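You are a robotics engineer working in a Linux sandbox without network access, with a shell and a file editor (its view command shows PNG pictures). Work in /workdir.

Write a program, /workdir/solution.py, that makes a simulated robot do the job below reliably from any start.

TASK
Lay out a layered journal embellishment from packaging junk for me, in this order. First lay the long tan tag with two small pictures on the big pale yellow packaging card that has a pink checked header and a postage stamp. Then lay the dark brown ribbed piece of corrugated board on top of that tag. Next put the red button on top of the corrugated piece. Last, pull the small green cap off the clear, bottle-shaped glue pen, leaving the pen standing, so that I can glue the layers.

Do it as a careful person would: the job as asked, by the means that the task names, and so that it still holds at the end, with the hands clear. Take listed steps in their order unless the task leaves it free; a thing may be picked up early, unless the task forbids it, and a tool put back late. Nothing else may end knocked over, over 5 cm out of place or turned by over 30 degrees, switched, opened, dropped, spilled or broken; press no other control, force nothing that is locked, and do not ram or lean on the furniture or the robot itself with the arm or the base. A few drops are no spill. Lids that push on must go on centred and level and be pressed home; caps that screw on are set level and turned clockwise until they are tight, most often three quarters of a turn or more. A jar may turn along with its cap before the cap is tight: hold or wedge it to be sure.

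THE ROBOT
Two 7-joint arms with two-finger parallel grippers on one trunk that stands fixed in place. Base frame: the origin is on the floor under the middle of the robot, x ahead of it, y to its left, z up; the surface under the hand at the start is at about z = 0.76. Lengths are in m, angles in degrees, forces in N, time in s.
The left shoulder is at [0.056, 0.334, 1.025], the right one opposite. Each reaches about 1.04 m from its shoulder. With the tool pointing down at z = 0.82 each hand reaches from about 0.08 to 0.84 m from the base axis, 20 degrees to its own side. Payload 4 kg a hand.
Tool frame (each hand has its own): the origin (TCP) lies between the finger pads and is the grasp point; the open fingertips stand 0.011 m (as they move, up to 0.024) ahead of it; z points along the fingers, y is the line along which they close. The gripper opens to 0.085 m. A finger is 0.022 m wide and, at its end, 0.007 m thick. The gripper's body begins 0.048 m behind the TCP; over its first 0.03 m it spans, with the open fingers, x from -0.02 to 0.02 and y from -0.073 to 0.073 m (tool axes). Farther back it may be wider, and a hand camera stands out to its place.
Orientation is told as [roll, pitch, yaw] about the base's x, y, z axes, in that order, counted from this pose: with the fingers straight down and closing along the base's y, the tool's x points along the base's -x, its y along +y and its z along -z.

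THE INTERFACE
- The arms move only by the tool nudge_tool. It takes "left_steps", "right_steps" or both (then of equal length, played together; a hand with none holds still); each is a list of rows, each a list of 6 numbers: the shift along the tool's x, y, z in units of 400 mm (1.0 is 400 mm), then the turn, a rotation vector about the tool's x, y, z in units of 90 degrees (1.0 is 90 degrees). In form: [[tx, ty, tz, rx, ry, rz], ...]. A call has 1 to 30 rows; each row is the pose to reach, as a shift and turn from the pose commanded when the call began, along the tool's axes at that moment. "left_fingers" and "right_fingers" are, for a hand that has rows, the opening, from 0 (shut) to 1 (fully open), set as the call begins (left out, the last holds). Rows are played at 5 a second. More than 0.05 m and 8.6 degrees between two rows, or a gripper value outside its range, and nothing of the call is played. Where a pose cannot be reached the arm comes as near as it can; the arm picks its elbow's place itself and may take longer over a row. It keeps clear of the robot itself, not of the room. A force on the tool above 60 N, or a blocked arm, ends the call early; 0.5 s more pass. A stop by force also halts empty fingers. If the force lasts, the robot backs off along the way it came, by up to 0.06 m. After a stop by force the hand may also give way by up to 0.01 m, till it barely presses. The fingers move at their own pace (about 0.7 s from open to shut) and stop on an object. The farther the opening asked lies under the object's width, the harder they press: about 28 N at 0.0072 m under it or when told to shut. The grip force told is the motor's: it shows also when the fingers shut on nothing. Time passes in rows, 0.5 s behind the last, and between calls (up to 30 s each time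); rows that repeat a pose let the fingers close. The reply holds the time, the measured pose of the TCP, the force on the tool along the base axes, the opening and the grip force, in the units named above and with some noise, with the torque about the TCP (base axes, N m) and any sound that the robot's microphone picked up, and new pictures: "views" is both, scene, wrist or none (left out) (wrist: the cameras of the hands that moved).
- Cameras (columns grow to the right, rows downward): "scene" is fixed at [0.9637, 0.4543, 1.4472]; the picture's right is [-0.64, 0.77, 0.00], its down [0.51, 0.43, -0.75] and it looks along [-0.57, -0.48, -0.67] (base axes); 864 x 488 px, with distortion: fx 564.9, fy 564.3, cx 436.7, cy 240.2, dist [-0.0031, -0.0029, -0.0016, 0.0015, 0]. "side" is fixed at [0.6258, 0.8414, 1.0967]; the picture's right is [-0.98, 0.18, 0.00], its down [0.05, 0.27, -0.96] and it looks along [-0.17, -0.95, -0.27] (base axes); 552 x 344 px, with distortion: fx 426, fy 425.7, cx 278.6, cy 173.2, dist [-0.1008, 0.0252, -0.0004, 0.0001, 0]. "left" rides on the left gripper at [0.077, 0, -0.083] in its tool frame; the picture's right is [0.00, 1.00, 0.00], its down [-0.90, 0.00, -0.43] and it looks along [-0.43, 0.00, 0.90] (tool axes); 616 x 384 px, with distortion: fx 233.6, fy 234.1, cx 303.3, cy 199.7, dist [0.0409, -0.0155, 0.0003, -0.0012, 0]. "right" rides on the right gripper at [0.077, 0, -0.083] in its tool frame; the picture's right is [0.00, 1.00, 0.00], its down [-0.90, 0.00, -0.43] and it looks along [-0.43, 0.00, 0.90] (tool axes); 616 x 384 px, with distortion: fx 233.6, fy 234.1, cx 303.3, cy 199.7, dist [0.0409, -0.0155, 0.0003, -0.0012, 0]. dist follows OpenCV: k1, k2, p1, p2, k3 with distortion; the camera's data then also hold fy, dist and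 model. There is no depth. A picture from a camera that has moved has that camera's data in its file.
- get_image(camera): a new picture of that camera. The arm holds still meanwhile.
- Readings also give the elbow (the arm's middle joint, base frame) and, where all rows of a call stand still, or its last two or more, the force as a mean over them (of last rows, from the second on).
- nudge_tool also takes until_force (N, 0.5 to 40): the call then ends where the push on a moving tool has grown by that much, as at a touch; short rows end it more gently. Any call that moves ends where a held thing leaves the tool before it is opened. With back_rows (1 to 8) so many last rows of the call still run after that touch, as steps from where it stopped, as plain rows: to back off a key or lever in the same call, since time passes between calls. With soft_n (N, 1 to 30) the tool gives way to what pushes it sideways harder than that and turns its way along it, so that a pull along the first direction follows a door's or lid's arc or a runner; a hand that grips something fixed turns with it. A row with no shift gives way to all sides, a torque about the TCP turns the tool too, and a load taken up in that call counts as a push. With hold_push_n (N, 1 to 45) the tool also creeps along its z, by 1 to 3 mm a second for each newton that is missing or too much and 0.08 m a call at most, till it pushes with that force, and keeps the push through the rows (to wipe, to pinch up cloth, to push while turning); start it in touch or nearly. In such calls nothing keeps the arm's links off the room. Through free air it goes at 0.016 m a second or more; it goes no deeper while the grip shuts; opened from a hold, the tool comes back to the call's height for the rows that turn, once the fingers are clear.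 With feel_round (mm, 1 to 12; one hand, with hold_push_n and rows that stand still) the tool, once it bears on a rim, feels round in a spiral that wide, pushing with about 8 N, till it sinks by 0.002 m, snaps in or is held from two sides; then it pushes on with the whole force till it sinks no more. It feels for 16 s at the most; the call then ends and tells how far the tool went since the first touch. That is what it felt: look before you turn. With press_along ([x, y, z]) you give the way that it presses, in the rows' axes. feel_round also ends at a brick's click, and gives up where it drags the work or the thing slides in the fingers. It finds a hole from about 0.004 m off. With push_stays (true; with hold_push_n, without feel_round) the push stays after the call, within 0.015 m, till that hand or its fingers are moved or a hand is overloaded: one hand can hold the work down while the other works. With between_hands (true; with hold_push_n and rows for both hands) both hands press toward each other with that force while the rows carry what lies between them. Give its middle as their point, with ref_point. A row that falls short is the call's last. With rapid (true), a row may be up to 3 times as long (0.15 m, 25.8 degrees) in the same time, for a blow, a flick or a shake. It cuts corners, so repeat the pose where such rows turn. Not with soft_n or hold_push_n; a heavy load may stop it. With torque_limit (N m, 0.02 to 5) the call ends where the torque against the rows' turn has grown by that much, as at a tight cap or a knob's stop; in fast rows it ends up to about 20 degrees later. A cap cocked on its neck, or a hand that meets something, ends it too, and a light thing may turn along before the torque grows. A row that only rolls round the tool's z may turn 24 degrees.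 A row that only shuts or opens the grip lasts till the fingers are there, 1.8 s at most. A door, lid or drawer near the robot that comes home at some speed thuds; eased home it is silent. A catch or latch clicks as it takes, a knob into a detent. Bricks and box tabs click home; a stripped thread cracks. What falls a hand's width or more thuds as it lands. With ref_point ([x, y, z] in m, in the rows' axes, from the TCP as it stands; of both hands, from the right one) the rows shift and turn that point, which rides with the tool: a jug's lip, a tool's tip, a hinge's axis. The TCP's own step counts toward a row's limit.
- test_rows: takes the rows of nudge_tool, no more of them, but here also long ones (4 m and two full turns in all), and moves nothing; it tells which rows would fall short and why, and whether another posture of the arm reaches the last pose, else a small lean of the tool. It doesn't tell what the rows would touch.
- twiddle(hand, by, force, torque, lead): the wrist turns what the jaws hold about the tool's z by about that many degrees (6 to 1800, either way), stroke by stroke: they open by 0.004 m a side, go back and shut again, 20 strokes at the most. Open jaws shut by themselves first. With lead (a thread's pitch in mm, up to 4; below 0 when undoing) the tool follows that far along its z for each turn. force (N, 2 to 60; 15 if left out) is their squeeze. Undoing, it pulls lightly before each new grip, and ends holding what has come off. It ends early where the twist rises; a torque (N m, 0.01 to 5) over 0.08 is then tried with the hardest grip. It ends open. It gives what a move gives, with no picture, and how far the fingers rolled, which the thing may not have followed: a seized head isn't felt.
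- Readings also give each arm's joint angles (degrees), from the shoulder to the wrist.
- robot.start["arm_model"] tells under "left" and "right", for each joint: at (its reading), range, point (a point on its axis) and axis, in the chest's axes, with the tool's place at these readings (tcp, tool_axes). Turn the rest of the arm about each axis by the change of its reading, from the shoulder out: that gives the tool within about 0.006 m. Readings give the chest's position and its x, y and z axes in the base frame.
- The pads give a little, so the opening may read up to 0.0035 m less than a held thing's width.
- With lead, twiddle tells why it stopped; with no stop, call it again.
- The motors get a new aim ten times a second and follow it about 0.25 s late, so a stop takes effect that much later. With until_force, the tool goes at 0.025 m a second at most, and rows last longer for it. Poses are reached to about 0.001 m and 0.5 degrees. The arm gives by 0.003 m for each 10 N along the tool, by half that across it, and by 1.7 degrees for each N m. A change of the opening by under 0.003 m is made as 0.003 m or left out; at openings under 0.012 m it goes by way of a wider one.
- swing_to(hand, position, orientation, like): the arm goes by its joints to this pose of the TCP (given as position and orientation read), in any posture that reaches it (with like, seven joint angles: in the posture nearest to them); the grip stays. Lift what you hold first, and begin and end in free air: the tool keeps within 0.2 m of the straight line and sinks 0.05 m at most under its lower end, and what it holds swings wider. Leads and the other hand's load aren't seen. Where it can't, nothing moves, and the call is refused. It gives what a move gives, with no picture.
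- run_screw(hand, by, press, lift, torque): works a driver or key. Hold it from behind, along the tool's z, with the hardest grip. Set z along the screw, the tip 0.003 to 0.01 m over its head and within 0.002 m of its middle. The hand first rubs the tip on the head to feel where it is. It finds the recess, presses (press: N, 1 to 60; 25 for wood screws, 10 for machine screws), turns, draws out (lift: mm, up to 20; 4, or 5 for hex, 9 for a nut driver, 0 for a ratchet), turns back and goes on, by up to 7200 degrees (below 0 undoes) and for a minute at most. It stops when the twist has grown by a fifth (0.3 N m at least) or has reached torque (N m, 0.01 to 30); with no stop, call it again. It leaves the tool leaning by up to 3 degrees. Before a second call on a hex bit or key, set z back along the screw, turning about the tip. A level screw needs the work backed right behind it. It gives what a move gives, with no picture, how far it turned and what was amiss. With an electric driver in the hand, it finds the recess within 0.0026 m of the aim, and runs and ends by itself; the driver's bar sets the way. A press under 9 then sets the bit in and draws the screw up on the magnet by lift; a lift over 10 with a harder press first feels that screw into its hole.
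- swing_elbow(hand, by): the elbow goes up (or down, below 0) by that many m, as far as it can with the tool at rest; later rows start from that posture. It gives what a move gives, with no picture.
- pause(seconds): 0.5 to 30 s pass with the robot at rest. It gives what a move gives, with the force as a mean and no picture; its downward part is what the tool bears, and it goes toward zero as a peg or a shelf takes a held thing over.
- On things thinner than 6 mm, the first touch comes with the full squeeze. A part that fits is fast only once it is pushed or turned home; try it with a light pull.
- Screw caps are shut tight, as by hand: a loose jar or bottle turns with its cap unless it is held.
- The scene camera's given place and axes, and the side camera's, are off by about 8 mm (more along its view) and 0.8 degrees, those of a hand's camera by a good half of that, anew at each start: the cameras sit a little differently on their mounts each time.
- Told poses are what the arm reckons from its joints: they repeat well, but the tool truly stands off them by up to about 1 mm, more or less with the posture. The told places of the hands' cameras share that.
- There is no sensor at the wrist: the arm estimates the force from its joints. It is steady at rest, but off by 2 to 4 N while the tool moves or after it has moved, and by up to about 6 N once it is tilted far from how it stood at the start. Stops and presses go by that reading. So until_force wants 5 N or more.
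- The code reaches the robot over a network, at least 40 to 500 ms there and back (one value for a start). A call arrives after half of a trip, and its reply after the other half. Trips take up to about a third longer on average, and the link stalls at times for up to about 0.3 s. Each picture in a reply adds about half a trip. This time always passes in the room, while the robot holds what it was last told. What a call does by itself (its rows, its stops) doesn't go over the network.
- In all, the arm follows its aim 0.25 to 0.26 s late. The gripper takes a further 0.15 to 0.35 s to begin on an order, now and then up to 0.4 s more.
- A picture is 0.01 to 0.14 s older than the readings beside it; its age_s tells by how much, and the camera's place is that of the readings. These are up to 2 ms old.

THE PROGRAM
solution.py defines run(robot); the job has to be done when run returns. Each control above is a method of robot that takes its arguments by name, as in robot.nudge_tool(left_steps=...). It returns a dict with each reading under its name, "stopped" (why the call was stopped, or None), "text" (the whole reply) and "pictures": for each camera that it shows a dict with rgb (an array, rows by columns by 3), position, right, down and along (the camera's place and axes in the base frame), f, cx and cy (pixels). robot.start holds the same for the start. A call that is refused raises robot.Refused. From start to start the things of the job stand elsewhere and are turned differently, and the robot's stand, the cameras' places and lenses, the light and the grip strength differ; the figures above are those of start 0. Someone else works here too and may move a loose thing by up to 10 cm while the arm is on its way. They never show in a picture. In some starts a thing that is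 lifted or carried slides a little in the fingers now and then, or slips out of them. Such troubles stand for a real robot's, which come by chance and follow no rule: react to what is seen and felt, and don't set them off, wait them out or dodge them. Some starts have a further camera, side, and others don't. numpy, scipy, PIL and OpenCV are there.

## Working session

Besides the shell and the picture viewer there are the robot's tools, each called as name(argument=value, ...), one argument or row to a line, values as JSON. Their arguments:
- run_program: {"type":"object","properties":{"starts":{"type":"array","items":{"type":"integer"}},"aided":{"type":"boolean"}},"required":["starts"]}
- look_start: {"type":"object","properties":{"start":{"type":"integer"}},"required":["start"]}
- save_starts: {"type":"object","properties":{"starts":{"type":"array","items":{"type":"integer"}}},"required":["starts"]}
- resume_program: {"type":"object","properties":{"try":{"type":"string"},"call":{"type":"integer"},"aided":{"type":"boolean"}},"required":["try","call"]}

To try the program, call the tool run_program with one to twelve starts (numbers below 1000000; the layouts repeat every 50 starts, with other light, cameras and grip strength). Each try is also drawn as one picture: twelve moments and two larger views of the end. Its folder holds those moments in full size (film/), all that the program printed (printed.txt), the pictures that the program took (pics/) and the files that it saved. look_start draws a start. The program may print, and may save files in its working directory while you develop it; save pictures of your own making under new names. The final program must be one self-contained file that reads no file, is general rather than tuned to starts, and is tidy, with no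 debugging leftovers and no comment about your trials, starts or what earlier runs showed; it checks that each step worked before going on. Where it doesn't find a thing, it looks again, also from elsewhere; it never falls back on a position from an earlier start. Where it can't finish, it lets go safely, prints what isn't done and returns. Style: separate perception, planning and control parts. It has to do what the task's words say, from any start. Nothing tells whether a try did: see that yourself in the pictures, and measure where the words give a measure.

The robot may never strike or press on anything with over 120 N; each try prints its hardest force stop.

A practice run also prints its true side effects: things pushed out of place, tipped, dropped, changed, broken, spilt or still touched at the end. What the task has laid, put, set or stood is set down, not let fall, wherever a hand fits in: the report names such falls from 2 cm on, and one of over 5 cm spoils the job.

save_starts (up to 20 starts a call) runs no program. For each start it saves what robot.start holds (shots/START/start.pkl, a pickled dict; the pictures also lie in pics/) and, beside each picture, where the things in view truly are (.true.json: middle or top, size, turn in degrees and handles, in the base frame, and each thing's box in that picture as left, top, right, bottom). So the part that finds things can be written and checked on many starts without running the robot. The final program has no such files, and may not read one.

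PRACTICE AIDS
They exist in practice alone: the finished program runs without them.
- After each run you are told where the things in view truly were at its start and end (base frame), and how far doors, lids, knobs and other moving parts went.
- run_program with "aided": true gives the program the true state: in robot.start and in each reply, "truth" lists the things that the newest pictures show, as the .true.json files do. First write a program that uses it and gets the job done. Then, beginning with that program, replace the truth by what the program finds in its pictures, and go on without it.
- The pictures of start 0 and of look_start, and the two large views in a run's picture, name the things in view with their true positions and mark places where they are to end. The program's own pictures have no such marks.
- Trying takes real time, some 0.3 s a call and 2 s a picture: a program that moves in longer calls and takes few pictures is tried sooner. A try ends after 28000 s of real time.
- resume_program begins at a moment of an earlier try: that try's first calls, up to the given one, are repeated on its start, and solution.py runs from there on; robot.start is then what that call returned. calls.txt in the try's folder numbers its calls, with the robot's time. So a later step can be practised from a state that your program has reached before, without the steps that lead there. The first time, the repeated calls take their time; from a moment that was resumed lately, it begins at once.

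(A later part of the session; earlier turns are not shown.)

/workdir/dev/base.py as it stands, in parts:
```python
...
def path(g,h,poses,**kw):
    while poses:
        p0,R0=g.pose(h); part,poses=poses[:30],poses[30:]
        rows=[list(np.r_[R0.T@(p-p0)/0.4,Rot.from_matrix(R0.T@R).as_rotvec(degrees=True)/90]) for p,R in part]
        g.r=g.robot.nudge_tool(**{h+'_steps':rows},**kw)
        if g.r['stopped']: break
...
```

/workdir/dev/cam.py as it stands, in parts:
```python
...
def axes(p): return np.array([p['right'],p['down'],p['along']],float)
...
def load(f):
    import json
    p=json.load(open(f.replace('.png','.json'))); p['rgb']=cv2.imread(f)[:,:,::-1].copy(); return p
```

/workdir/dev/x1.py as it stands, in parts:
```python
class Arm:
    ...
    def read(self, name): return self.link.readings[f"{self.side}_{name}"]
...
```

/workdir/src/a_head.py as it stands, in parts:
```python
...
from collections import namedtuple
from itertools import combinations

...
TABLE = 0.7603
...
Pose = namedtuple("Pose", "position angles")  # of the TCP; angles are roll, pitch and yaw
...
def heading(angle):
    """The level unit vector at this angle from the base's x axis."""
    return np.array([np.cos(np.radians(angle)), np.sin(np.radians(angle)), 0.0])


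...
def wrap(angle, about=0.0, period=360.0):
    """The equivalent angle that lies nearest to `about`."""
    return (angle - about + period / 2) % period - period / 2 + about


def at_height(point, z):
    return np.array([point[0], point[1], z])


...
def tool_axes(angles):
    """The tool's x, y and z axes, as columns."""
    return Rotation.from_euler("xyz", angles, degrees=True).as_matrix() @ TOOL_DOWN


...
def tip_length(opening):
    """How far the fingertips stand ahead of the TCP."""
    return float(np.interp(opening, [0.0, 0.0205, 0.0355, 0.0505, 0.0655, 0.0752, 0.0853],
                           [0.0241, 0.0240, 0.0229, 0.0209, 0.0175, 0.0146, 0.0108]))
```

```bash
cd /workdir; cat > src/b_camera.py <<'EOF'
# ======================================================================================================================
# Perception: cameras
# ======================================================================================================================

class View:
    """A picture of a hand's camera. `mount` corrects the camera's told place: a shift and a turn in its own axes."""

    def __init__(self, picture, hand, opening, mount):
        self.picture, self.hand, self.opening = picture, hand, opening
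        self.rgb = np.asarray(picture["rgb"], np.uint8)
        told = np.array([picture["right"], picture["down"], picture["along"]], float).T
        self.axes = told @ Rotation.from_rotvec(mount[3:], degrees=True).as_matrix()
        self.position = np.asarray(picture["position"], float) + told @ mount[:3]
        self.matrix = np.array([[picture["f"], 0, picture["cx"]],
                                [0, picture.get("fy", picture["f"]), picture["cy"]], [0, 0, 1.0]])
        self.distortion = np.asarray(picture.get("dist", np.zeros(5)), float)

    def remounted(self, mount):
        return View(self.picture, self.hand, self.opening, mount)

    def pixels(self, points):
        """Where these points show; those outside the lens's field get a place outside the picture."""
        local = (np.asarray(points) - self.position) @ self.axes
        x, y = (np.clip(local[..., k] / np.maximum(local[..., 2], 1e-6), -5, 5) for k in (0, 1))
        k1, k2, p1, p2, k3 = self.distortion
        r2 = np.minimum(x * x + y * y, 3.0)
        radial = 1 + r2 * (k1 + r2 * (k2 + r2 * k3))
        bent = np.stack([x * radial + 2 * p1 * x * y + p2 * (r2 + 2 * x * x),
                         y * radial + p1 * (r2 + 2 * y * y) + 2 * p2 * x * y], -1)
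        return bent * np.diag(self.matrix)[:2] + self.matrix[:2, 2]

    def rays(self, pixels):
        flat = cv2.undistortPoints(np.asarray(pixels, float).reshape(-1, 1, 2), self.matrix, self.distortion)[:, 0]
        rays = np.c_[flat, np.ones(len(flat))] @ self.axes.T
        return rays / np.linalg.norm(rays, axis=1, keepdims=True)

    def on_plane(self, pixels, z):
        rays = self.rays(pixels)
        return self.position + rays * ((z - self.position[2]) / rays[:, 2:])

    @cached_property
    def unhidden(self):
        """The pixels that the hand's own fingers leave free."""
        free = np.zeros(self.rgb.shape[:2], np.uint8)
        free[3:-3, 3:-3] = 1
        inner, tip = self.opening / 2 - 0.003, tip_length(self.opening) + 0.003
        finger = [(0.014, inner, tip), (0.014, inner + 0.015, tip), (0.014, inner, -0.04), (0.024, inner + 0.04, -0.03)]
        links = [(0.022, inner, -0.02), (0.024, inner + 0.04, -0.02), (0.028, 0.0, -0.045), (0.028, 0.085, -0.045)]
        for solid, side in product((finger, links), (-1, 1)):
            corners = np.array([(face * x, side * y, z) for x, y, z in solid for face in (-1, 1)])
            outline = self.pixels(self.hand.position + corners @ tool_axes(self.hand.angles).T)
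            cv2.fillConvexPoly(free, cv2.convexHull(np.int32(outline)), 0)
        return free

    @cached_property
    def table_tone(self):
        """Redness, yellowness and brightness of the pale table top in this picture's light."""
        rgb = cv2.blur(self.rgb, (3, 3))[self.unhidden > 0][::7]
        tone = tones(rgb)
        pale = (np.abs(tone[:, 0] - 0.09) < 0.12) & (np.abs(tone[:, 1] - 0.08) < 0.1) & (tone[:, 2] > 4.3)
        for chosen in (pale & (rgb.max(axis=1) < 250), pale):
            if chosen.sum() > 200:
                return np.array([*np.median(tone[chosen, :2], axis=0), np.median(tone[pale, 2])])
        return np.median(tone, axis=0)


def tones(rgb):
    """Redness, yellowness and brightness on a log scale, on which a change of light only adds a constant."""
    red, green, blue = np.moveaxis(np.log(np.asarray(rgb, np.float32) + 4), -1, 0)
    return np.stack([red - green, green - blue, green], -1)


class Plan:
    """A view redrawn from straight above, for things that lie at height z. Rows run along x, columns along y."""

    def __init__(self, view, centre, reach, z=TABLE, cell=0.001):
        self.view, self.z, self.cell = view, z, cell
        self.origin = np.asarray(centre[:2], float) - reach
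        size = np.int32(np.round(2 * np.broadcast_to(reach, 2) / cell)) + 1
        self.points = self.places(np.stack(np.meshgrid(np.arange(size[1]), np.arange(size[0])), -1))
        source = view.pixels(self.points).astype(np.float32)
        self.rgb = cv2.remap(cv2.GaussianBlur(view.rgb, (0, 0), 0.7), source, None, cv2.INTER_LINEAR)
        self.seen = cv2.remap(view.unhidden, source, None, cv2.INTER_NEAREST) > 0

    def places(self, cells):
        """The points of cells given as (column, row)."""
        flat = self.origin + np.asarray(cells, float)[..., ::-1] * self.cell
        return np.concatenate([flat, np.full(flat.shape[:-1] + (1,), self.z)], -1)

    def sample(self, layer, points):
        """A layer's values at a table of points; zero outside the plan."""
        cells = ((points[..., :2] - self.origin) / self.cell)[..., ::-1]
        return cv2.remap(layer.astype(np.float32), cells.astype(np.float32), None, cv2.INTER_LINEAR)

    @cached_property
    def colour(self):
        """How much redder, yellower and darker each cell is than the table would be there, shadows allowed for."""
        red, yellow, light = np.moveaxis(tones(self.rgb) - self.view.table_tone, -1, 0).astype(np.float32)
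        red = np.where(self.rgb[..., 0] > 251, np.maximum(red, 0), red)
        yellow = np.where(self.rgb[..., 1] > 251, np.maximum(yellow + 0.04, 0), yellow)
        ground = np.float32(self.seen & (np.abs(red) < 0.045) & (np.abs(yellow - 0.09) < 0.14) & (light > -0.6))
        spread = 0.015 / self.cell
        lit = cv2.GaussianBlur(ground * (light - 0.45 * yellow), (0, 0), spread)
        return red, yellow, lit / (cv2.GaussianBlur(ground, (0, 0), spread) + 0.002) - light


def grain(plan):
    """The fine pattern of a plan, freed of shading and contrast."""
    grey = cv2.GaussianBlur(np.log(plan.rgb.mean(axis=2) + 8), (0, 0), 1.0)
    fine = grey - cv2.GaussianBlur(grey, (0, 0), 6)
    spread = np.sqrt(cv2.GaussianBlur(fine * fine, (0, 0), 8)) + 0.01
    return np.clip(128 + 50 * fine / spread, 0, 255).astype(np.uint8)


def shared_spots(first, second):
    """The pixels of two plans' views that show the same spots."""
    both = cv2.erode(np.uint8(first.seen & second.seen), np.ones((51, 51), np.uint8))
    a, b = grain(first), grain(second)
    spots = cv2.goodFeaturesToTrack(a, 300, 0.03, 10, mask=both, blockSize=11)
    if spots is None:
        return [], []
    there, found, _ = cv2.calcOpticalFlowPyrLK(a, b, spots, None, winSize=(31, 31), maxLevel=2)
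    back, _, _ = cv2.calcOpticalFlowPyrLK(b, a, there, None, winSize=(31, 31), maxLevel=2)
    good = (found[:, 0] > 0) & (np.linalg.norm(back - spots, axis=2)[:, 0] < 0.3)
    good &= np.linalg.norm(there - spots, axis=2)[:, 0] < 30
    return first.view.pixels(first.places(spots[good, 0])), second.view.pixels(second.places(there[good, 0]))


def fit_mount(views, centre):
    """The camera's offset from its told place that makes these views of the table agree, and how many spots do."""
    usual = np.array([0.004] * 3 + [0.5] * 3)

    def gaps(trial):
        return np.concatenate([a.remounted(trial).on_plane(p, TABLE) - b.remounted(trial).on_plane(q, TABLE)
                               for a, b, p, q in pairs])[:, :2]

    def cost(scaled, tolerance):
        errors = gaps(scaled * usual) / tolerance
        squares = np.sum(errors ** 2, axis=1, keepdims=True) + 1e-9
        return np.r_[(errors * np.sqrt(np.log1p(squares) / squares)).ravel(), 2 * scaled]

    mount = np.zeros(6)
    for tolerances in ((0.003, 0.001), (0.001,), (0.0005,)):
        plans = [Plan(view.remounted(mount), centre, 0.22) for view in views]
        pairs = [(a.view, b.view, *shared_spots(a, b)) for a, b in combinations(plans, 2)]
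        pairs = [pair for pair in pairs if len(pair[2])]
        if not pairs:
            return mount, 0
        for tolerance in tolerances:
            mount = least_squares(cost, mount / usual, args=(tolerance,), xtol=1e-3).x * usual
    return mount, int(np.sum(np.linalg.norm(gaps(mount), axis=1) < 0.001))


EOF
cat > src/c_things.py <<'EOF'
# ======================================================================================================================
# Perception: things
# ======================================================================================================================

def ramp(value, low, high):
    """-1 at `low`, rising to 1 at `high`."""
    return np.clip(2 * (value - low) / (high - low) - 1, -1, 1)


def is_red(red, yellow, dark):
    return np.minimum(ramp(red, 0.2, 0.42), ramp(yellow, -0.1, 0.0))


def is_brown(red, yellow, dark):
    return np.minimum.reduce([ramp(dark, 0.42, 0.62), ramp(yellow, 0.04, 0.14), ramp(red, 0.32, 0.22)])


def is_tan(red, yellow, dark):
    """Dark cells count neither way, since the piece and the button may lie on the tag."""
    tan = np.minimum.reduce([ramp(red + yellow + 0.3 * dark, 0.21, 0.35), ramp(red, 0.24, 0.17), ramp(red, -0.05, 0.02)])
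    return tan * (1 - ramp(dark, 0.5, 0.7)) / 2


def is_yellow(red, yellow, dark):
    """Warmer cells count neither way, since the other layers may lie on the card."""
    pale = np.minimum(ramp(yellow, 0.05, 0.14), ramp(red, -0.12, -0.06))
    return pale * (1 - ramp(red + 0.3 * dark, 0.05, 0.12)) / 2


def box(x_from, x_to, y_from, y_to):
    return np.array([(x_from, y_from), (x_to, y_from), (x_to, y_to), (x_from, y_to)])


# A flat thing: its outline about its middle (anticlockwise), the patches in it that have other colours, the height of
# its face, the test for its colour and the step in which its turn is searched.
Shape = namedtuple("Shape", "name outline patches thickness colour turn_step")

TAG_HALF_LENGTH, TAG_HALF_WIDTH = 0.071, 0.0312
CARD_HALF_LENGTH, CARD_HALF_WIDTH = 0.0935, 0.0625  # of the yellow part
TAG = Shape("tag", box(-TAG_HALF_LENGTH, TAG_HALF_LENGTH, -TAG_HALF_WIDTH, TAG_HALF_WIDTH),
            [box(-0.02, 0.016, -0.023, 0.012), box(0.026, 0.07, -0.023, 0.012), box(0.036, 0.07, 0.012, 0.029)],
            0.001, is_tan, 6)
CARD = Shape("card", box(-CARD_HALF_LENGTH, CARD_HALF_LENGTH, -CARD_HALF_WIDTH, CARD_HALF_WIDTH), [], 0.001, is_yellow, 6)
PIECE = Shape("corrugated piece", np.array([(-0.041, -0.0237), (0.0495, -0.009), (0.052, 0.0088), (-0.034, 0.0228)]), [],
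              0.0025, is_brown, 8)
BUTTON = Shape("red button", 0.008 * np.array([heading(angle)[:2] for angle in range(0, 360, 30)]), [], 0.0025, is_red, 360)


class Place(namedtuple("Place", "centre angle")):
    """Where a flat thing lies: its middle, at the height of what bears it, and the direction of its x axis."""

    def carry(self, points):
        """Points of the thing's own frame in the base frame."""
        return self.centre + points[..., :1] * heading(self.angle) + points[..., 1:2] * heading(self.angle + 90)

    def local(self, point):
        return np.array([(point - self.centre) @ heading(self.angle + turn) for turn in (0, 90)])


def stencils(shape, angle, cell):
    """Masks of the thing's plain face, of its patches and of a band round it, as they lie in a plan."""
    band = int(round(0.008 / cell))
    radius = int(np.linalg.norm(shape.outline, axis=1).max() / cell) + band + 2

    def drawn(polygons):
        mask = np.zeros((2 * radius + 1,) * 2, np.uint8)
        for polygon in polygons:
            corners = Place(np.zeros(3), angle).carry(polygon)[:, 1::-1] / cell + radius
            cv2.fillPoly(mask, [np.int32(np.round(corners * 16))], 1, shift=4)
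        return mask

    whole, patches = drawn([shape.outline]), drawn(shape.patches)
    gap = cv2.distanceTransform(1 - whole, cv2.DIST_L2, 3)
    return np.float32(cv2.erode(whole, None) > patches), np.float32(patches), np.float32((gap > 0) & (gap <= band))


def match_shape(plan, shape, edge, least_seen):
    """The place in the plan that agrees best with the thing's form and colour, or None if none agrees well."""
    usable = plan.seen & (plan.points[..., 0] > edge + 0.001)
    fit, seen = np.float32(shape.colour(*plan.colour) * usable), np.float32(usable)
    best = (0.0, None, None)
    for angle in range(0, 360, shape.turn_step):
        face, patches, band = stencils(shape, angle, plan.cell)
        weights = face / face.sum() - 0.7 * band / band.sum() - 0.2 * patches / max(patches.sum(), 1)
        scores = cv2.filter2D(fit, -1, weights, borderType=cv2.BORDER_CONSTANT)
        scores -= 0.35 * cv2.filter2D(seen, -1, np.abs(weights), borderType=cv2.BORDER_CONSTANT)
        _, score, _, cell = cv2.minMaxLoc(scores)
        if score > best[0]:
            best = (score, cell, angle)
    _, cell, angle = best
    if cell is None:
        return None
    face, _, band = stencils(shape, angle, plan.cell)
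    fit, seen = (cv2.getRectSubPix(np.pad(layer, len(face)), face.shape, (cell[0] + len(face), cell[1] + len(face)))
                 for layer in (fit, seen))
    face_seen, band_seen = np.sum(face * seen), np.sum(band * seen)
    if face_seen < least_seen * face.sum() or band_seen < 0.6 * least_seen * band.sum():
        return None
    agreeing, against = np.sum(face * np.maximum(fit, 0)), np.sum(face * np.maximum(-fit, 0))
    if agreeing < 0.3 * face_seen or against > 0.22 * agreeing or np.sum(band * fit) > -0.45 * band_seen:
        return None
    return Place(at_height(plan.places(cell), plan.z - shape.thickness), float(angle))


def fit_outline(plan, shape, place, edge):
    """Moves a rough place till the thing's outline lies on the edges that the plan shows."""
    ends = np.roll(shape.outline, -1, axis=0)
    spots, normals = [], []
    for start, end in zip(shape.outline, ends):
        length = np.linalg.norm(end - start)
        count = int(np.ceil(length / 0.004))
        spots += [start + (end - start) * (k + 0.5) / count for k in range(count)]
        normals += [np.array([end[1] - start[1], start[0] - end[0]]) / length] * count
    spots, normals = np.array(spots), np.array(normals)
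    ink = -np.log(cv2.GaussianBlur(plan.rgb[..., 2].astype(np.float32), (0, 0), 0.8) + 4)
    usable = plan.seen & (plan.points[..., 0] > edge + 0.001)
    levers = np.c_[normals, spots[:, 0] * normals[:, 1] - spots[:, 1] * normals[:, 0]]
    for span in (0.006, 0.004, 0.003):
        offsets = np.arange(-span, span + 1e-6, 0.00025)
        probes = place.carry(spots[:, None] + offsets[:, None] * normals[:, None])
        drop = -np.gradient(plan.sample(ink, probes), axis=1) * 4
        drop *= plan.sample(usable, probes).min(axis=1, keepdims=True) > 0.99
        peak = drop.max(axis=1, keepdims=True)
        crest = np.maximum(drop - 0.7 * peak, 0) + 1e-9
        shifts = crest @ offsets / crest.sum(axis=1)
        trust = np.clip(peak[:, 0] / 0.04, 0, 1) ** 2
        step = np.zeros(3)
        for _ in range(6):
            weights = trust / (1 + ((levers @ step - shifts) / 0.001) ** 2)
            step = np.linalg.solve(levers.T * weights @ levers + np.diag([0.1, 0.1, 1e-4]), levers.T @ (weights * shifts))
        place = Place(place.carry(step[:2]), place.angle + np.degrees(step[2]))
    return place


def find_flat(view, shape, edge, centre, reach, support=TABLE, least_seen=0.4):
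    """Where the thing lies within `reach` of `centre`, on a support of that height; None if the view doesn't show it."""
    z, size = support + shape.thickness, np.linalg.norm(shape.outline, axis=1).max()
    cell = 0.001 if size < 0.02 else 0.002 if size < 0.1 else 0.003
    rough = match_shape(Plan(view, centre, reach + size + 0.01, z, cell), shape, edge, least_seen)
    return rough and fit_outline(Plan(view, rough.centre, size + 0.015, z), shape, rough, edge)


def find_table_edge(views):
    """The x of the table's near edge, which runs along y: there the pale top ends and the floor shows."""
    steps = 0
    for view in views:
        plan = Plan(view, (0.35, view.position[1]), np.array([0.2, 0.3]))
        red, yellow, dark = plan.colour
        bare = np.minimum(ramp(np.abs(red) + np.abs(yellow), 0.3, 0.06), ramp(dark, 0.9, 0.2))
        steps = steps + np.sum((bare[3:] - bare[:-3]) * (plan.seen[3:] & plan.seen[:-3]), axis=1)
    if steps.max() < 150:
        return None
    return float(plan.origin[0] + plan.cell * (1.5 + np.average(np.arange(len(steps)),
                                                                 weights=np.maximum(steps - 0.7 * steps.max(), 0))))


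class TableMap:
    """Which parts of the table have been seen bare."""
    CENTRE, REACH, CELL = np.array([0.55, 0.0]), np.array([0.4, 0.7]), 0.002

    def __init__(self, edge):
        self.edge, self.origin = edge, self.CENTRE - self.REACH
        self.bare = np.zeros(np.int32(np.round(2 * self.REACH / self.CELL)) + 1, bool)

    def update(self, view):
        plan = Plan(view, self.CENTRE, self.REACH, cell=self.CELL)
        red, yellow, dark = (cv2.medianBlur(layer.astype(np.float32), 3) for layer in plan.colour)
        steep = np.linalg.norm(plan.points - view.position, axis=2) < 2 * (view.position[2] - TABLE)
        fresh = plan.seen & steep
        self.bare[fresh] = ((np.abs(red) < 0.1) & (np.abs(yellow) < 0.1) & (dark < 0.4))[fresh]

    def clearance(self, without=()):
        """A function that gives the distance from points to the nearest thing, leaving out these (shape, place) pairs."""
        free = np.uint8(self.bare)
        for shape, place in without:
            corners = np.int32(np.round((place.carry(shape.outline)[:, 1::-1] - self.origin[::-1]) / self.CELL))
            cv2.fillPoly(free, [corners], 1)
            cv2.polylines(free, [corners], True, 1, 6)
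        rim = int((self.edge + 0.004 - self.origin[0]) / self.CELL)
        free[:rim] = 1
        gaps = cv2.distanceTransform(free, cv2.DIST_L2, 5) * self.CELL

        def gap_at(points):
            cells = np.int32((points[..., :2] - self.origin) / self.CELL + 0.5)
            return gaps[np.clip(cells[..., 0], 0, gaps.shape[0] - 1), np.clip(cells[..., 1], 0, gaps.shape[1] - 1)]

        return gap_at


EOF
sed -i 's/^from itertools import combinations/from functools import cached_property\nfrom itertools import combinations, product/' src/a_head.py
cat > dev/lib.py <<'EOF'
import pickle,sys,json,time,glob
exec(''.join(open(f).read() for f in sorted(glob.glob('/workdir/src/[a-z]_*.py'))))
sys.path.insert(0,'/workdir/dev'); from mont import mont
np.set_printoptions(precision=4,suppress=True,linewidth=200)
NAMES={'tag':'finished kraft tag','card':'cream hang card with a checked header','corrugated piece':'piece of inked corrugated board','red button':'red button'}
def true_place(shape,T):
    t=T.get(NAMES[shape.name])
    if t is None: return None
    c=np.array(t['centre']); a=t['yaw']
    if shape is TAG: return Place(Place(c,a).carry(np.array([-0.003,-0.002])),a-0.7)
    if shape is PIECE: return Place(Place(c,a+78).carry(np.array([-0.0003,-0.0068])),a+78)
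    if shape is CARD: return Place(Place(c,a+90).carry(np.array([-0.011,0])),a+90)
    return Place(c,0)
def err(shape,p,t):
    return np.r_[t.local(at_height(p.centre,t.centre[2]))*1000,0 if shape is BUTTON else wrap(p.angle-t.angle,0,180 if shape is CARD else 360)]
def start_views(s):
    S=pickle.load(open(f'/workdir/shots/{s}/start.pkl','rb'))
    T={t['name']:t for c in('scene','left','right') for t in json.load(open(f'/workdir/shots/{s}/pics/000_{c}.true.json'))['things']}
    return [View(S['pictures'][h],Pose(np.array(S[h+'_position']),np.array(S[h+'_orientation'])),0.0853,np.zeros(6)) for h in('left','right')],T
EOF
cat > dev/t_find.py <<'EOF'
exec(open('/workdir/dev/lib.py').read())
E={}
for s in (0,1,2,3,5,6):
    out=pickle.load(open(f'/workdir/runs/014_start{s}/views.pkl','rb')); _,T=start_views(s); edge=T[NAMES['card']]['centre'][0]-0.377
    for side in('left','right'):
        o=[x for x in out if x[0]==side]; views=[View(x[1],Pose(x[3],x[4]),0.0853,np.zeros(6)) for x in o]
        m,n=fit_mount(views,o[0][3]); views=[v.remounted(m) for v in views]
        e=find_table_edge(views); line=f'{s} {side} n={n} edge {e and round((e-edge)*1000,1)}'
        for shape in(TAG,CARD,PIECE,BUTTON):
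            t=true_place(shape,T); line+=' | '+shape.name[:4]
            for v in views:
                p=find_flat(v,shape,edge,(0.55,v.position[1]),np.array([0.25,0.3]))
                if p is None: line+=' -'
                else:
                    e=err(shape,p,t); line+=' (%.1f %.1f %.1f)'%tuple(e); E.setdefault(shape.name,[]).append(e)
        print(line)
for k,v in E.items(): print(k,np.median(v,0))
EOF
time python3 dev/t_find.py
```

```text
0 left n=511 edge -0.6 | tag - - - - | card (1.0 0.6 -0.8) (1.0 0.1 -1.3) (0.7 1.5 -0.3) - | corr (-1.6 0.3 -0.4) - (-1.2 0.5 -0.4) (-1.3 0.9 -0.3) | red  (-1.7 -1.4 0.0) (-1.8 -2.0 0.0) (-1.5 -1.8 0.0) (-1.6 -1.7 0.0)
0 right n=744 edge -0.0 | tag (-0.2 -0.1 1.3) (-0.2 -0.2 1.3) (-0.3 -0.0 1.3) (0.0 0.0 1.2) | card - - - - | corr (0.8 -0.5 -0.4) - - - | red  (102.7 -332.7 0.0) (102.0 -330.1 0.0) - -
1 left n=936 edge 2.1 | tag (-0.9 -1.3 1.3) - - - | card (3.4 1.0 0.3) (4.8 0.7 -0.1) (4.0 2.5 -0.1) - | corr (-0.8 0.3 0.2) (-0.7 0.3 0.0) (-0.6 0.1 0.1) (0.0 0.1 0.0) | red  (2.5 0.5 0.0) - - -
1 right n=917 edge 1.4 | tag (1.6 0.2 1.1) (1.5 0.2 1.1) (1.5 -0.1 1.2) (1.4 0.2 1.1) | card (1.0 4.5 0.8) - - - | corr (-3.8 0.8 0.8) (151.9 -319.0 -5.3) - - | red  (0.2 -0.2 0.0) (235.3 71.9 0.0) (0.6 -0.0 0.0) (0.9 -0.3 0.0)
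2 left n=642 edge 1.5 | tag - - - - | card (3.2 3.6 -0.8) (3.0 3.1 0.6) (2.7 4.8 0.2) - | corr (0.2 1.8 1.0) (0.6 2.2 1.2) (0.5 2.2 1.1) (0.5 2.7 1.2) | red  - - - (6.5 0.1 0.0)
2 right n=646 edge 1.0 | tag (0.7 1.3 1.1) (0.5 1.3 1.0) (0.7 1.5 1.0) (0.6 1.2 0.9) | card - - - - | corr - - - - | red  (0.1 -1.0 0.0) (316.3 -8.7 0.0) (0.6 -1.2 0.0) (1.0 -1.7 0.0)
3 left n=928 edge -0.0 | tag - - - - | card (0.7 2.8 -0.3) (0.5 2.3 0.5) (0.4 3.3 0.2) - | corr (-5.0 -1.0 0.2) (-5.4 -1.6 0.7) (-4.3 -1.2 0.2) (-4.2 -1.3 0.2) | red  (-1.1 0.5 0.0) (-1.0 0.7 0.0) - -
3 right n=880 edge 0.7 | tag (1.2 0.1 1.4) (0.9 0.1 1.3) (1.1 0.2 1.3) (1.0 0.2 1.3) | card - - - - | corr - - - - | red  - - - -
5 left n=787 edge 0.4 | tag (637.3 434.0 149.9) - - - | card (4.0 4.9 -0.7) (2.9 3.8 -0.4) (4.2 5.6 1.2) - | corr (0.9 2.4 0.7) (1.0 3.1 1.0) (0.8 2.8 0.8) (0.6 3.2 0.9) | red  (1.5 0.7 0.0) - - (2.2 0.9 0.0)
5 right n=803 edge 0.6 | tag (0.9 1.2 1.0) (1.0 1.1 0.9) (1.0 1.2 0.9) (1.1 1.0 0.9) | card - - - - | corr - - - - | red  (-0.8 -1.6 0.0) (115.4 -149.1 0.0) - -
6 left n=1203 edge 5.0 | tag (2.0 -2.4 1.2) - - - | card (3.4 0.6 -1.2) (3.9 -0.4 -1.1) (3.7 -0.5 -1.4) (3.8 -0.3 -1.2) | corr (-1.6 -0.9 -0.2) (-0.9 -1.1 -0.3) (-1.0 -1.3 -0.4) (-1.0 -1.2 -0.3) | red  (1.0 -0.6 0.0) (1.2 -0.5 0.0) (1.1 -0.6 0.0) (1.2 -0.7 0.0)
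6 right n=692 edge 1.5 | tag (1.7 0.9 1.7) (1.7 0.7 1.6) (1.7 1.0 1.7) (1.8 0.5 1.6) | card - - - - | corr (-7.3 3.0 0.8) - - - | red  (-3.6 2.5 0.0) (-3.6 2.3 0.0) (170.9 -144.1 0.0) -
card [ 3.1213  2.3835 -0.3292]
corrugated piece [-0.849   0.319   0.1539]
red button [ 0.9919 -0.605   0.    ]
tag [1.     0.2284 1.211 ]
real	5m31.854s
user	5m16.972s
sys	0m4.880s
```

```bash
cd /workdir; cat > dev/t_cal2.py <<'EOF'
exec(open('/workdir/dev/lib.py').read())
np.set_printoptions(precision=2)
def remount(v,m):
    p=dict(v.picture); p['f']=p['f']*(1+m[6]); p['fy']=p['fy']*(1+m[6]); p['cx']+=m[7]; p['cy']+=m[8]; p['dist']=list(np.array(p['dist'])+[m[9],0,0,0,0]); return View(p,v.hand,v.opening,m[:6])
for s in (0,1,2,5,6):
    out=pickle.load(open(f'/workdir/runs/014_start{s}/views.pkl','rb')); _,T=start_views(s); edge=T[NAMES['card']]['centre'][0]-0.377
    for k,side in enumerate(('left','right')):
        if (s,side)==(6,'left'): continue
        o=[x for x in out if x[0]==side]; views=[View(x[1],Pose(x[3],x[4]),0.0853,np.zeros(6)) for x in o]+[start_views(s)[0][k]]
        m0=pickle.load(open(f'/tmp/mount_{s}_{side}.pkl','rb'))
        plans=[Plan(v.remounted(m0),o[0][3],0.25) for v in views]
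        pairs=[(a.view,b.view,*shared_spots(a,b)) for a,b in combinations(plans,2)]; pairs=[p for p in pairs if len(p[2])]
        for name,usual in(('6',np.array([.004]*3+[.5]*3+[1e-6]*4)),('7',np.array([.004]*3+[.5]*3+[.01]+[1e-6]*3)),('10',np.array([.004]*3+[.5]*3+[.01,2,2,.01]))):
            gaps=lambda t: np.concatenate([remount(a,t).on_plane(p,TABLE)-remount(b,t).on_plane(q,TABLE) for a,b,p,q in pairs])[:,:2]
            def cost(x,tol):
                e=gaps(x*usual)/tol; q=np.sum(e**2,1,keepdims=True)+1e-9; return np.r_[(e*np.sqrt(np.log1p(q)/q)).ravel(),2*x]
            x=np.r_[m0,0,0,0,0]/usual
            for tol in(0.001,0.0005): x=least_squares(cost,x,args=(tol,),xtol=1e-4).x
            m=x*usual; g=np.linalg.norm(gaps(m),axis=1)
            t=true_place(BUTTON,T); ps=[find_flat(remount(v,m),BUTTON,edge,t.centre,0.01) for v in views]; e=[err(BUTTON,p,t)[:2] for p in ps if p]
            print(s,side,name,m[:3]*1000,m[3:6],m[6:]*[100,1,1,100],'med %.2f'%(np.median(g)*1000),len(g),'button',np.median(e,0) if e else None)
EOF
time python3 dev/t_cal2.py
```

```text
0 left 6 [2.96 0.57 0.93] [-0.07  0.03  0.06] [-0. -0. -0. -0.] med 0.25 1221 button [-1.64 -1.6 ]
0 left 7 [2.91 0.61 1.23] [-0.07  0.05  0.05] [-0.15  0.    0.   -0.  ] med 0.24 1221 button [-1.7  -1.57]
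0 left 10 [2.81 0.56 1.15] [-0.02  0.04  0.07] [-0.14 -0.13 -0.27  0.02] med 0.24 1221 button [-1.65 -1.51]
0 right 6 [-8.09 -0.06  4.04] [-0.04  0.42 -0.11] [0. 0. 0. 0.] med 0.47 1556 button [-1.32 -3.38]
0 right 7 [-8.06 -0.06  3.86] [-0.02  0.41 -0.11] [0.21 0.   0.   0.  ] med 0.46 1556 button [-1.48 -4.23]
0 right 10 [-8.18  0.12  3.12] [ 0.03  0.36 -0.04] [ 0.55 -0.25  0.07  0.3 ] med 0.45 1556 button [-1.33 -7.03]
1 left 6 [ 0.04  0.48 -3.83] [ 0.15  0.39 -0.19] [0. 0. 0. 0.] med 0.27 1988 button [3.17 0.62]
1 left 7 [ 0.04  0.47 -3.88] [ 0.15  0.39 -0.19] [ 0.04 -0.   -0.    0.  ] med 0.27 1988 button [3.15 0.7 ]
1 left 10 [-0.07  0.51 -4.09] [ 0.22  0.37 -0.16] [ 0.04 -0.18 -0.3   0.12] med 0.26 1988 button [3.09 0.84]
1 right 6 [  1.67   1.22 -10.01] [ 0.15  0.1  -0.22] [ 0. -0. -0. -0.] med 0.27 1863 button [0.36 0.38]
1 right 7 [  1.71   0.85 -10.59] [ 0.1   0.1  -0.22] [ 0.42  0.    0.   -0.  ] med 0.24 1863 button [0.59 0.3 ]
1 right 10 [  1.51   0.76 -10.23] [ 0.21  0.05 -0.17] [ 0.37 -0.31 -0.53 -0.08] med 0.22 1863 button [0.58 0.39]
2 left 6 [0.76 1.78 6.57] [-0.13 -0.26  0.11] [ 0. -0.  0.  0.] med 0.68 1339 button [2.25 1.42]
2 left 7 [0.76 1.5  5.98] [-0.14 -0.28  0.14] [ 0.56 -0.   -0.    0.  ] med 0.66 1339 button [2.59 2.28]
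2 left 10 [0.5  1.57 5.73] [-0.36 -0.39  0.21] [ 0.49 -0.65  0.93 -0.01] med 0.63 1339 button [2.24 2.38]
2 right 6 [-0.16  6.88 -7.77] [-0.42  0.26  0.04] [-0.  0. -0. -0.] med 0.30 1418 button [ 1.15 -0.51]
2 right 7 [-0.23  6.83 -7.39] [-0.44  0.28  0.02] [-0.2  0.   0.  -0. ] med 0.29 1418 button [ 1.1  -0.51]
2 right 10 [-0.7   6.67 -8.02] [-0.19  0.28 -0.03] [-0.09 -0.52 -1.4   0.  ] med 0.21 1418 button [ 0.76 -0.14]
5 left 6 [-2.1   3.54 -2.07] [-0.3  -0.1  -0.06] [ 0. -0. -0. -0.] med 0.38 1615 button [0.16 0.26]
5 left 7 [-2.06  3.28 -2.56] [-0.33 -0.11 -0.04] [ 0.34 -0.   -0.    0.  ] med 0.38 1615 button [-0.51  0.32]
5 left 10 [-2.41  3.31 -2.68] [-0.21 -0.19  0.05] [ 0.34 -0.52 -0.54  0.09] med 0.36 1615 button [-0.71  0.27]
5 right 6 [-1.47 -0.49 -4.43] [-0.15 -0.05 -0.65] [0. 0. 0. 0.] med 0.28 1638 button [-2.21 -0.46]
5 right 7 [-1.43 -0.54 -4.49] [-0.15 -0.07 -0.62] [0.1 0.  0.  0. ] med 0.28 1638 button [-2.15 -0.78]
5 right 10 [-1.47 -0.49 -4.71] [-0.09 -0.07 -0.6 ] [ 0.12 -0.02 -0.27  0.13] med 0.27 1638 button [-2.05 -0.83]
6 right 6 [4.64 4.12 3.92] [0.1  0.25 0.31] [-0. -0.  0.  0.] med 0.49 1481 button [-0.26  0.27]
6 right 7 [4.82 4.53 4.93] [0.15 0.18 0.36] [-0.57  0.   -0.   -0.  ] med 0.48 1481 button [-0.05  0.14]
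6 right 10 [4.11 4.29 5.26] [0.37 0.05 0.44] [-0.42 -1.14 -0.9   0.05] med 0.36 1481 button [-0.36 -0.25]
real	0m50.721s
user	1m11.912s
sys	0m1.776s
```

```bash
cd /workdir; cat > dev/t_cal3.py <<'EOF'
exec(open('/workdir/dev/lib.py').read())
def finger_marks(v):
    "front edge (z) and inner edge (y) of each finger's camera-side face, in the tool frame, mm"
    A=tool_axes(v.hand.angles); res=[]
    g=np.log(v.rgb.mean(2).astype(np.float32)+4)
    def samp(y,z,x=0.011):
        P=v.hand.position+np.stack(np.broadcast_arrays(x+0*y,y,z),-1)@A.T
        return cv2.remap(g,v.pixels(P).astype(np.float32),None,cv2.INTER_LINEAR)
    t=np.arange(-0.005,0.005,0.0001)
    for s in(-1,1):
        p=samp(s*(0.0462+np.linspace(-.001,.001,5))[:,None],(0.0108+t)[None]).mean(0); d=np.maximum(np.gradient(p)-0.6*np.gradient(p).max(),0); res.append(d@t/d.sum()*1000)
        p=samp(s*(0.0497+t)[None],np.linspace(0.005,0.008,5)[:,None]).mean(0); d=np.maximum(np.gradient(p)-0.6*np.gradient(p).max(),0); res.append(d@t/d.sum()*1000*s)
    return np.array(res)
if __name__=='__main__':
  np.set_printoptions(precision=1)
  for s in (0,1,2,3,5,6):
    out=pickle.load(open(f'/workdir/runs/014_start{s}/views.pkl','rb'))
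    for k,side in enumerate(('left','right')):
        o=[x for x in out if x[0]==side]; views=[View(x[1],Pose(x[3],x[4]),0.0853,np.zeros(6)) for x in o]+[start_views(s)[0][k]]
        m,n=fit_mount(views,o[0][3]); pickle.dump(m,open(f'/tmp/mount_{s}_{side}.pkl','wb'))
        r=np.median([finger_marks(v.remounted(m)) for v in views[:4]],0)
        print(s,side,m[:3]*1000,'tip z %.1f  y mid %.1f  y half-gap %.1f'%((r[0]+r[2])/2,(r[1]+r[3])/2,(r[3]-r[1])/2))
EOF
time python3 dev/t_cal3.py
```

```text
0 left [3.  0.6 0.9] tip z -2.7  y mid -0.6  y half-gap -2.9
0 right [-8.1 -0.1  3.9] tip z -2.6  y mid -0.4  y half-gap -0.5
1 left [ 0.1  0.5 -3.8] tip z -2.7  y mid nan  y half-gap nan
1 right [  1.7   1.2 -10. ] tip z -3.3  y mid -0.9  y half-gap -1.4
2 left [0.7 1.8 6.5] tip z -3.5  y mid -0.5  y half-gap -2.5
2 right [-0.2  6.9 -7.9] tip z -2.7  y mid 0.8  y half-gap -1.9
3 left [ 0.8 -1.8  6.3] tip z -2.5  y mid -1.0  y half-gap -2.8
3 right [ 1.   1.6 -8.3] tip z -3.7  y mid 0.3  y half-gap -1.2
5 left [-2.1  3.5 -2.1] tip z -3.2  y mid -0.3  y half-gap -1.7
5 right [-1.5 -0.5 -4.3] tip z -3.7  y mid -1.3  y half-gap -2.8
6 left [-0.3  4.8  4.1] tip z -4.3  y mid nan  y half-gap nan
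6 right [4.6 4.1 4. ] tip z -4.2  y mid 1.1  y half-gap -1.8/workdir/dev/t_cal3.py:12: RuntimeWarning: invalid value encountered in scalar divide
  p=samp(s*(0.0497+t)[None],np.linspace(0.005,0.008,5)[:,None]).mean(0); d=np.maximum(np.gradient(p)-0.6*np.gradient(p).max(),0); res.append(d@t/d.sum()*1000*s)

real	1m7.349s
user	1m20.452s
sys	0m2.681s
```

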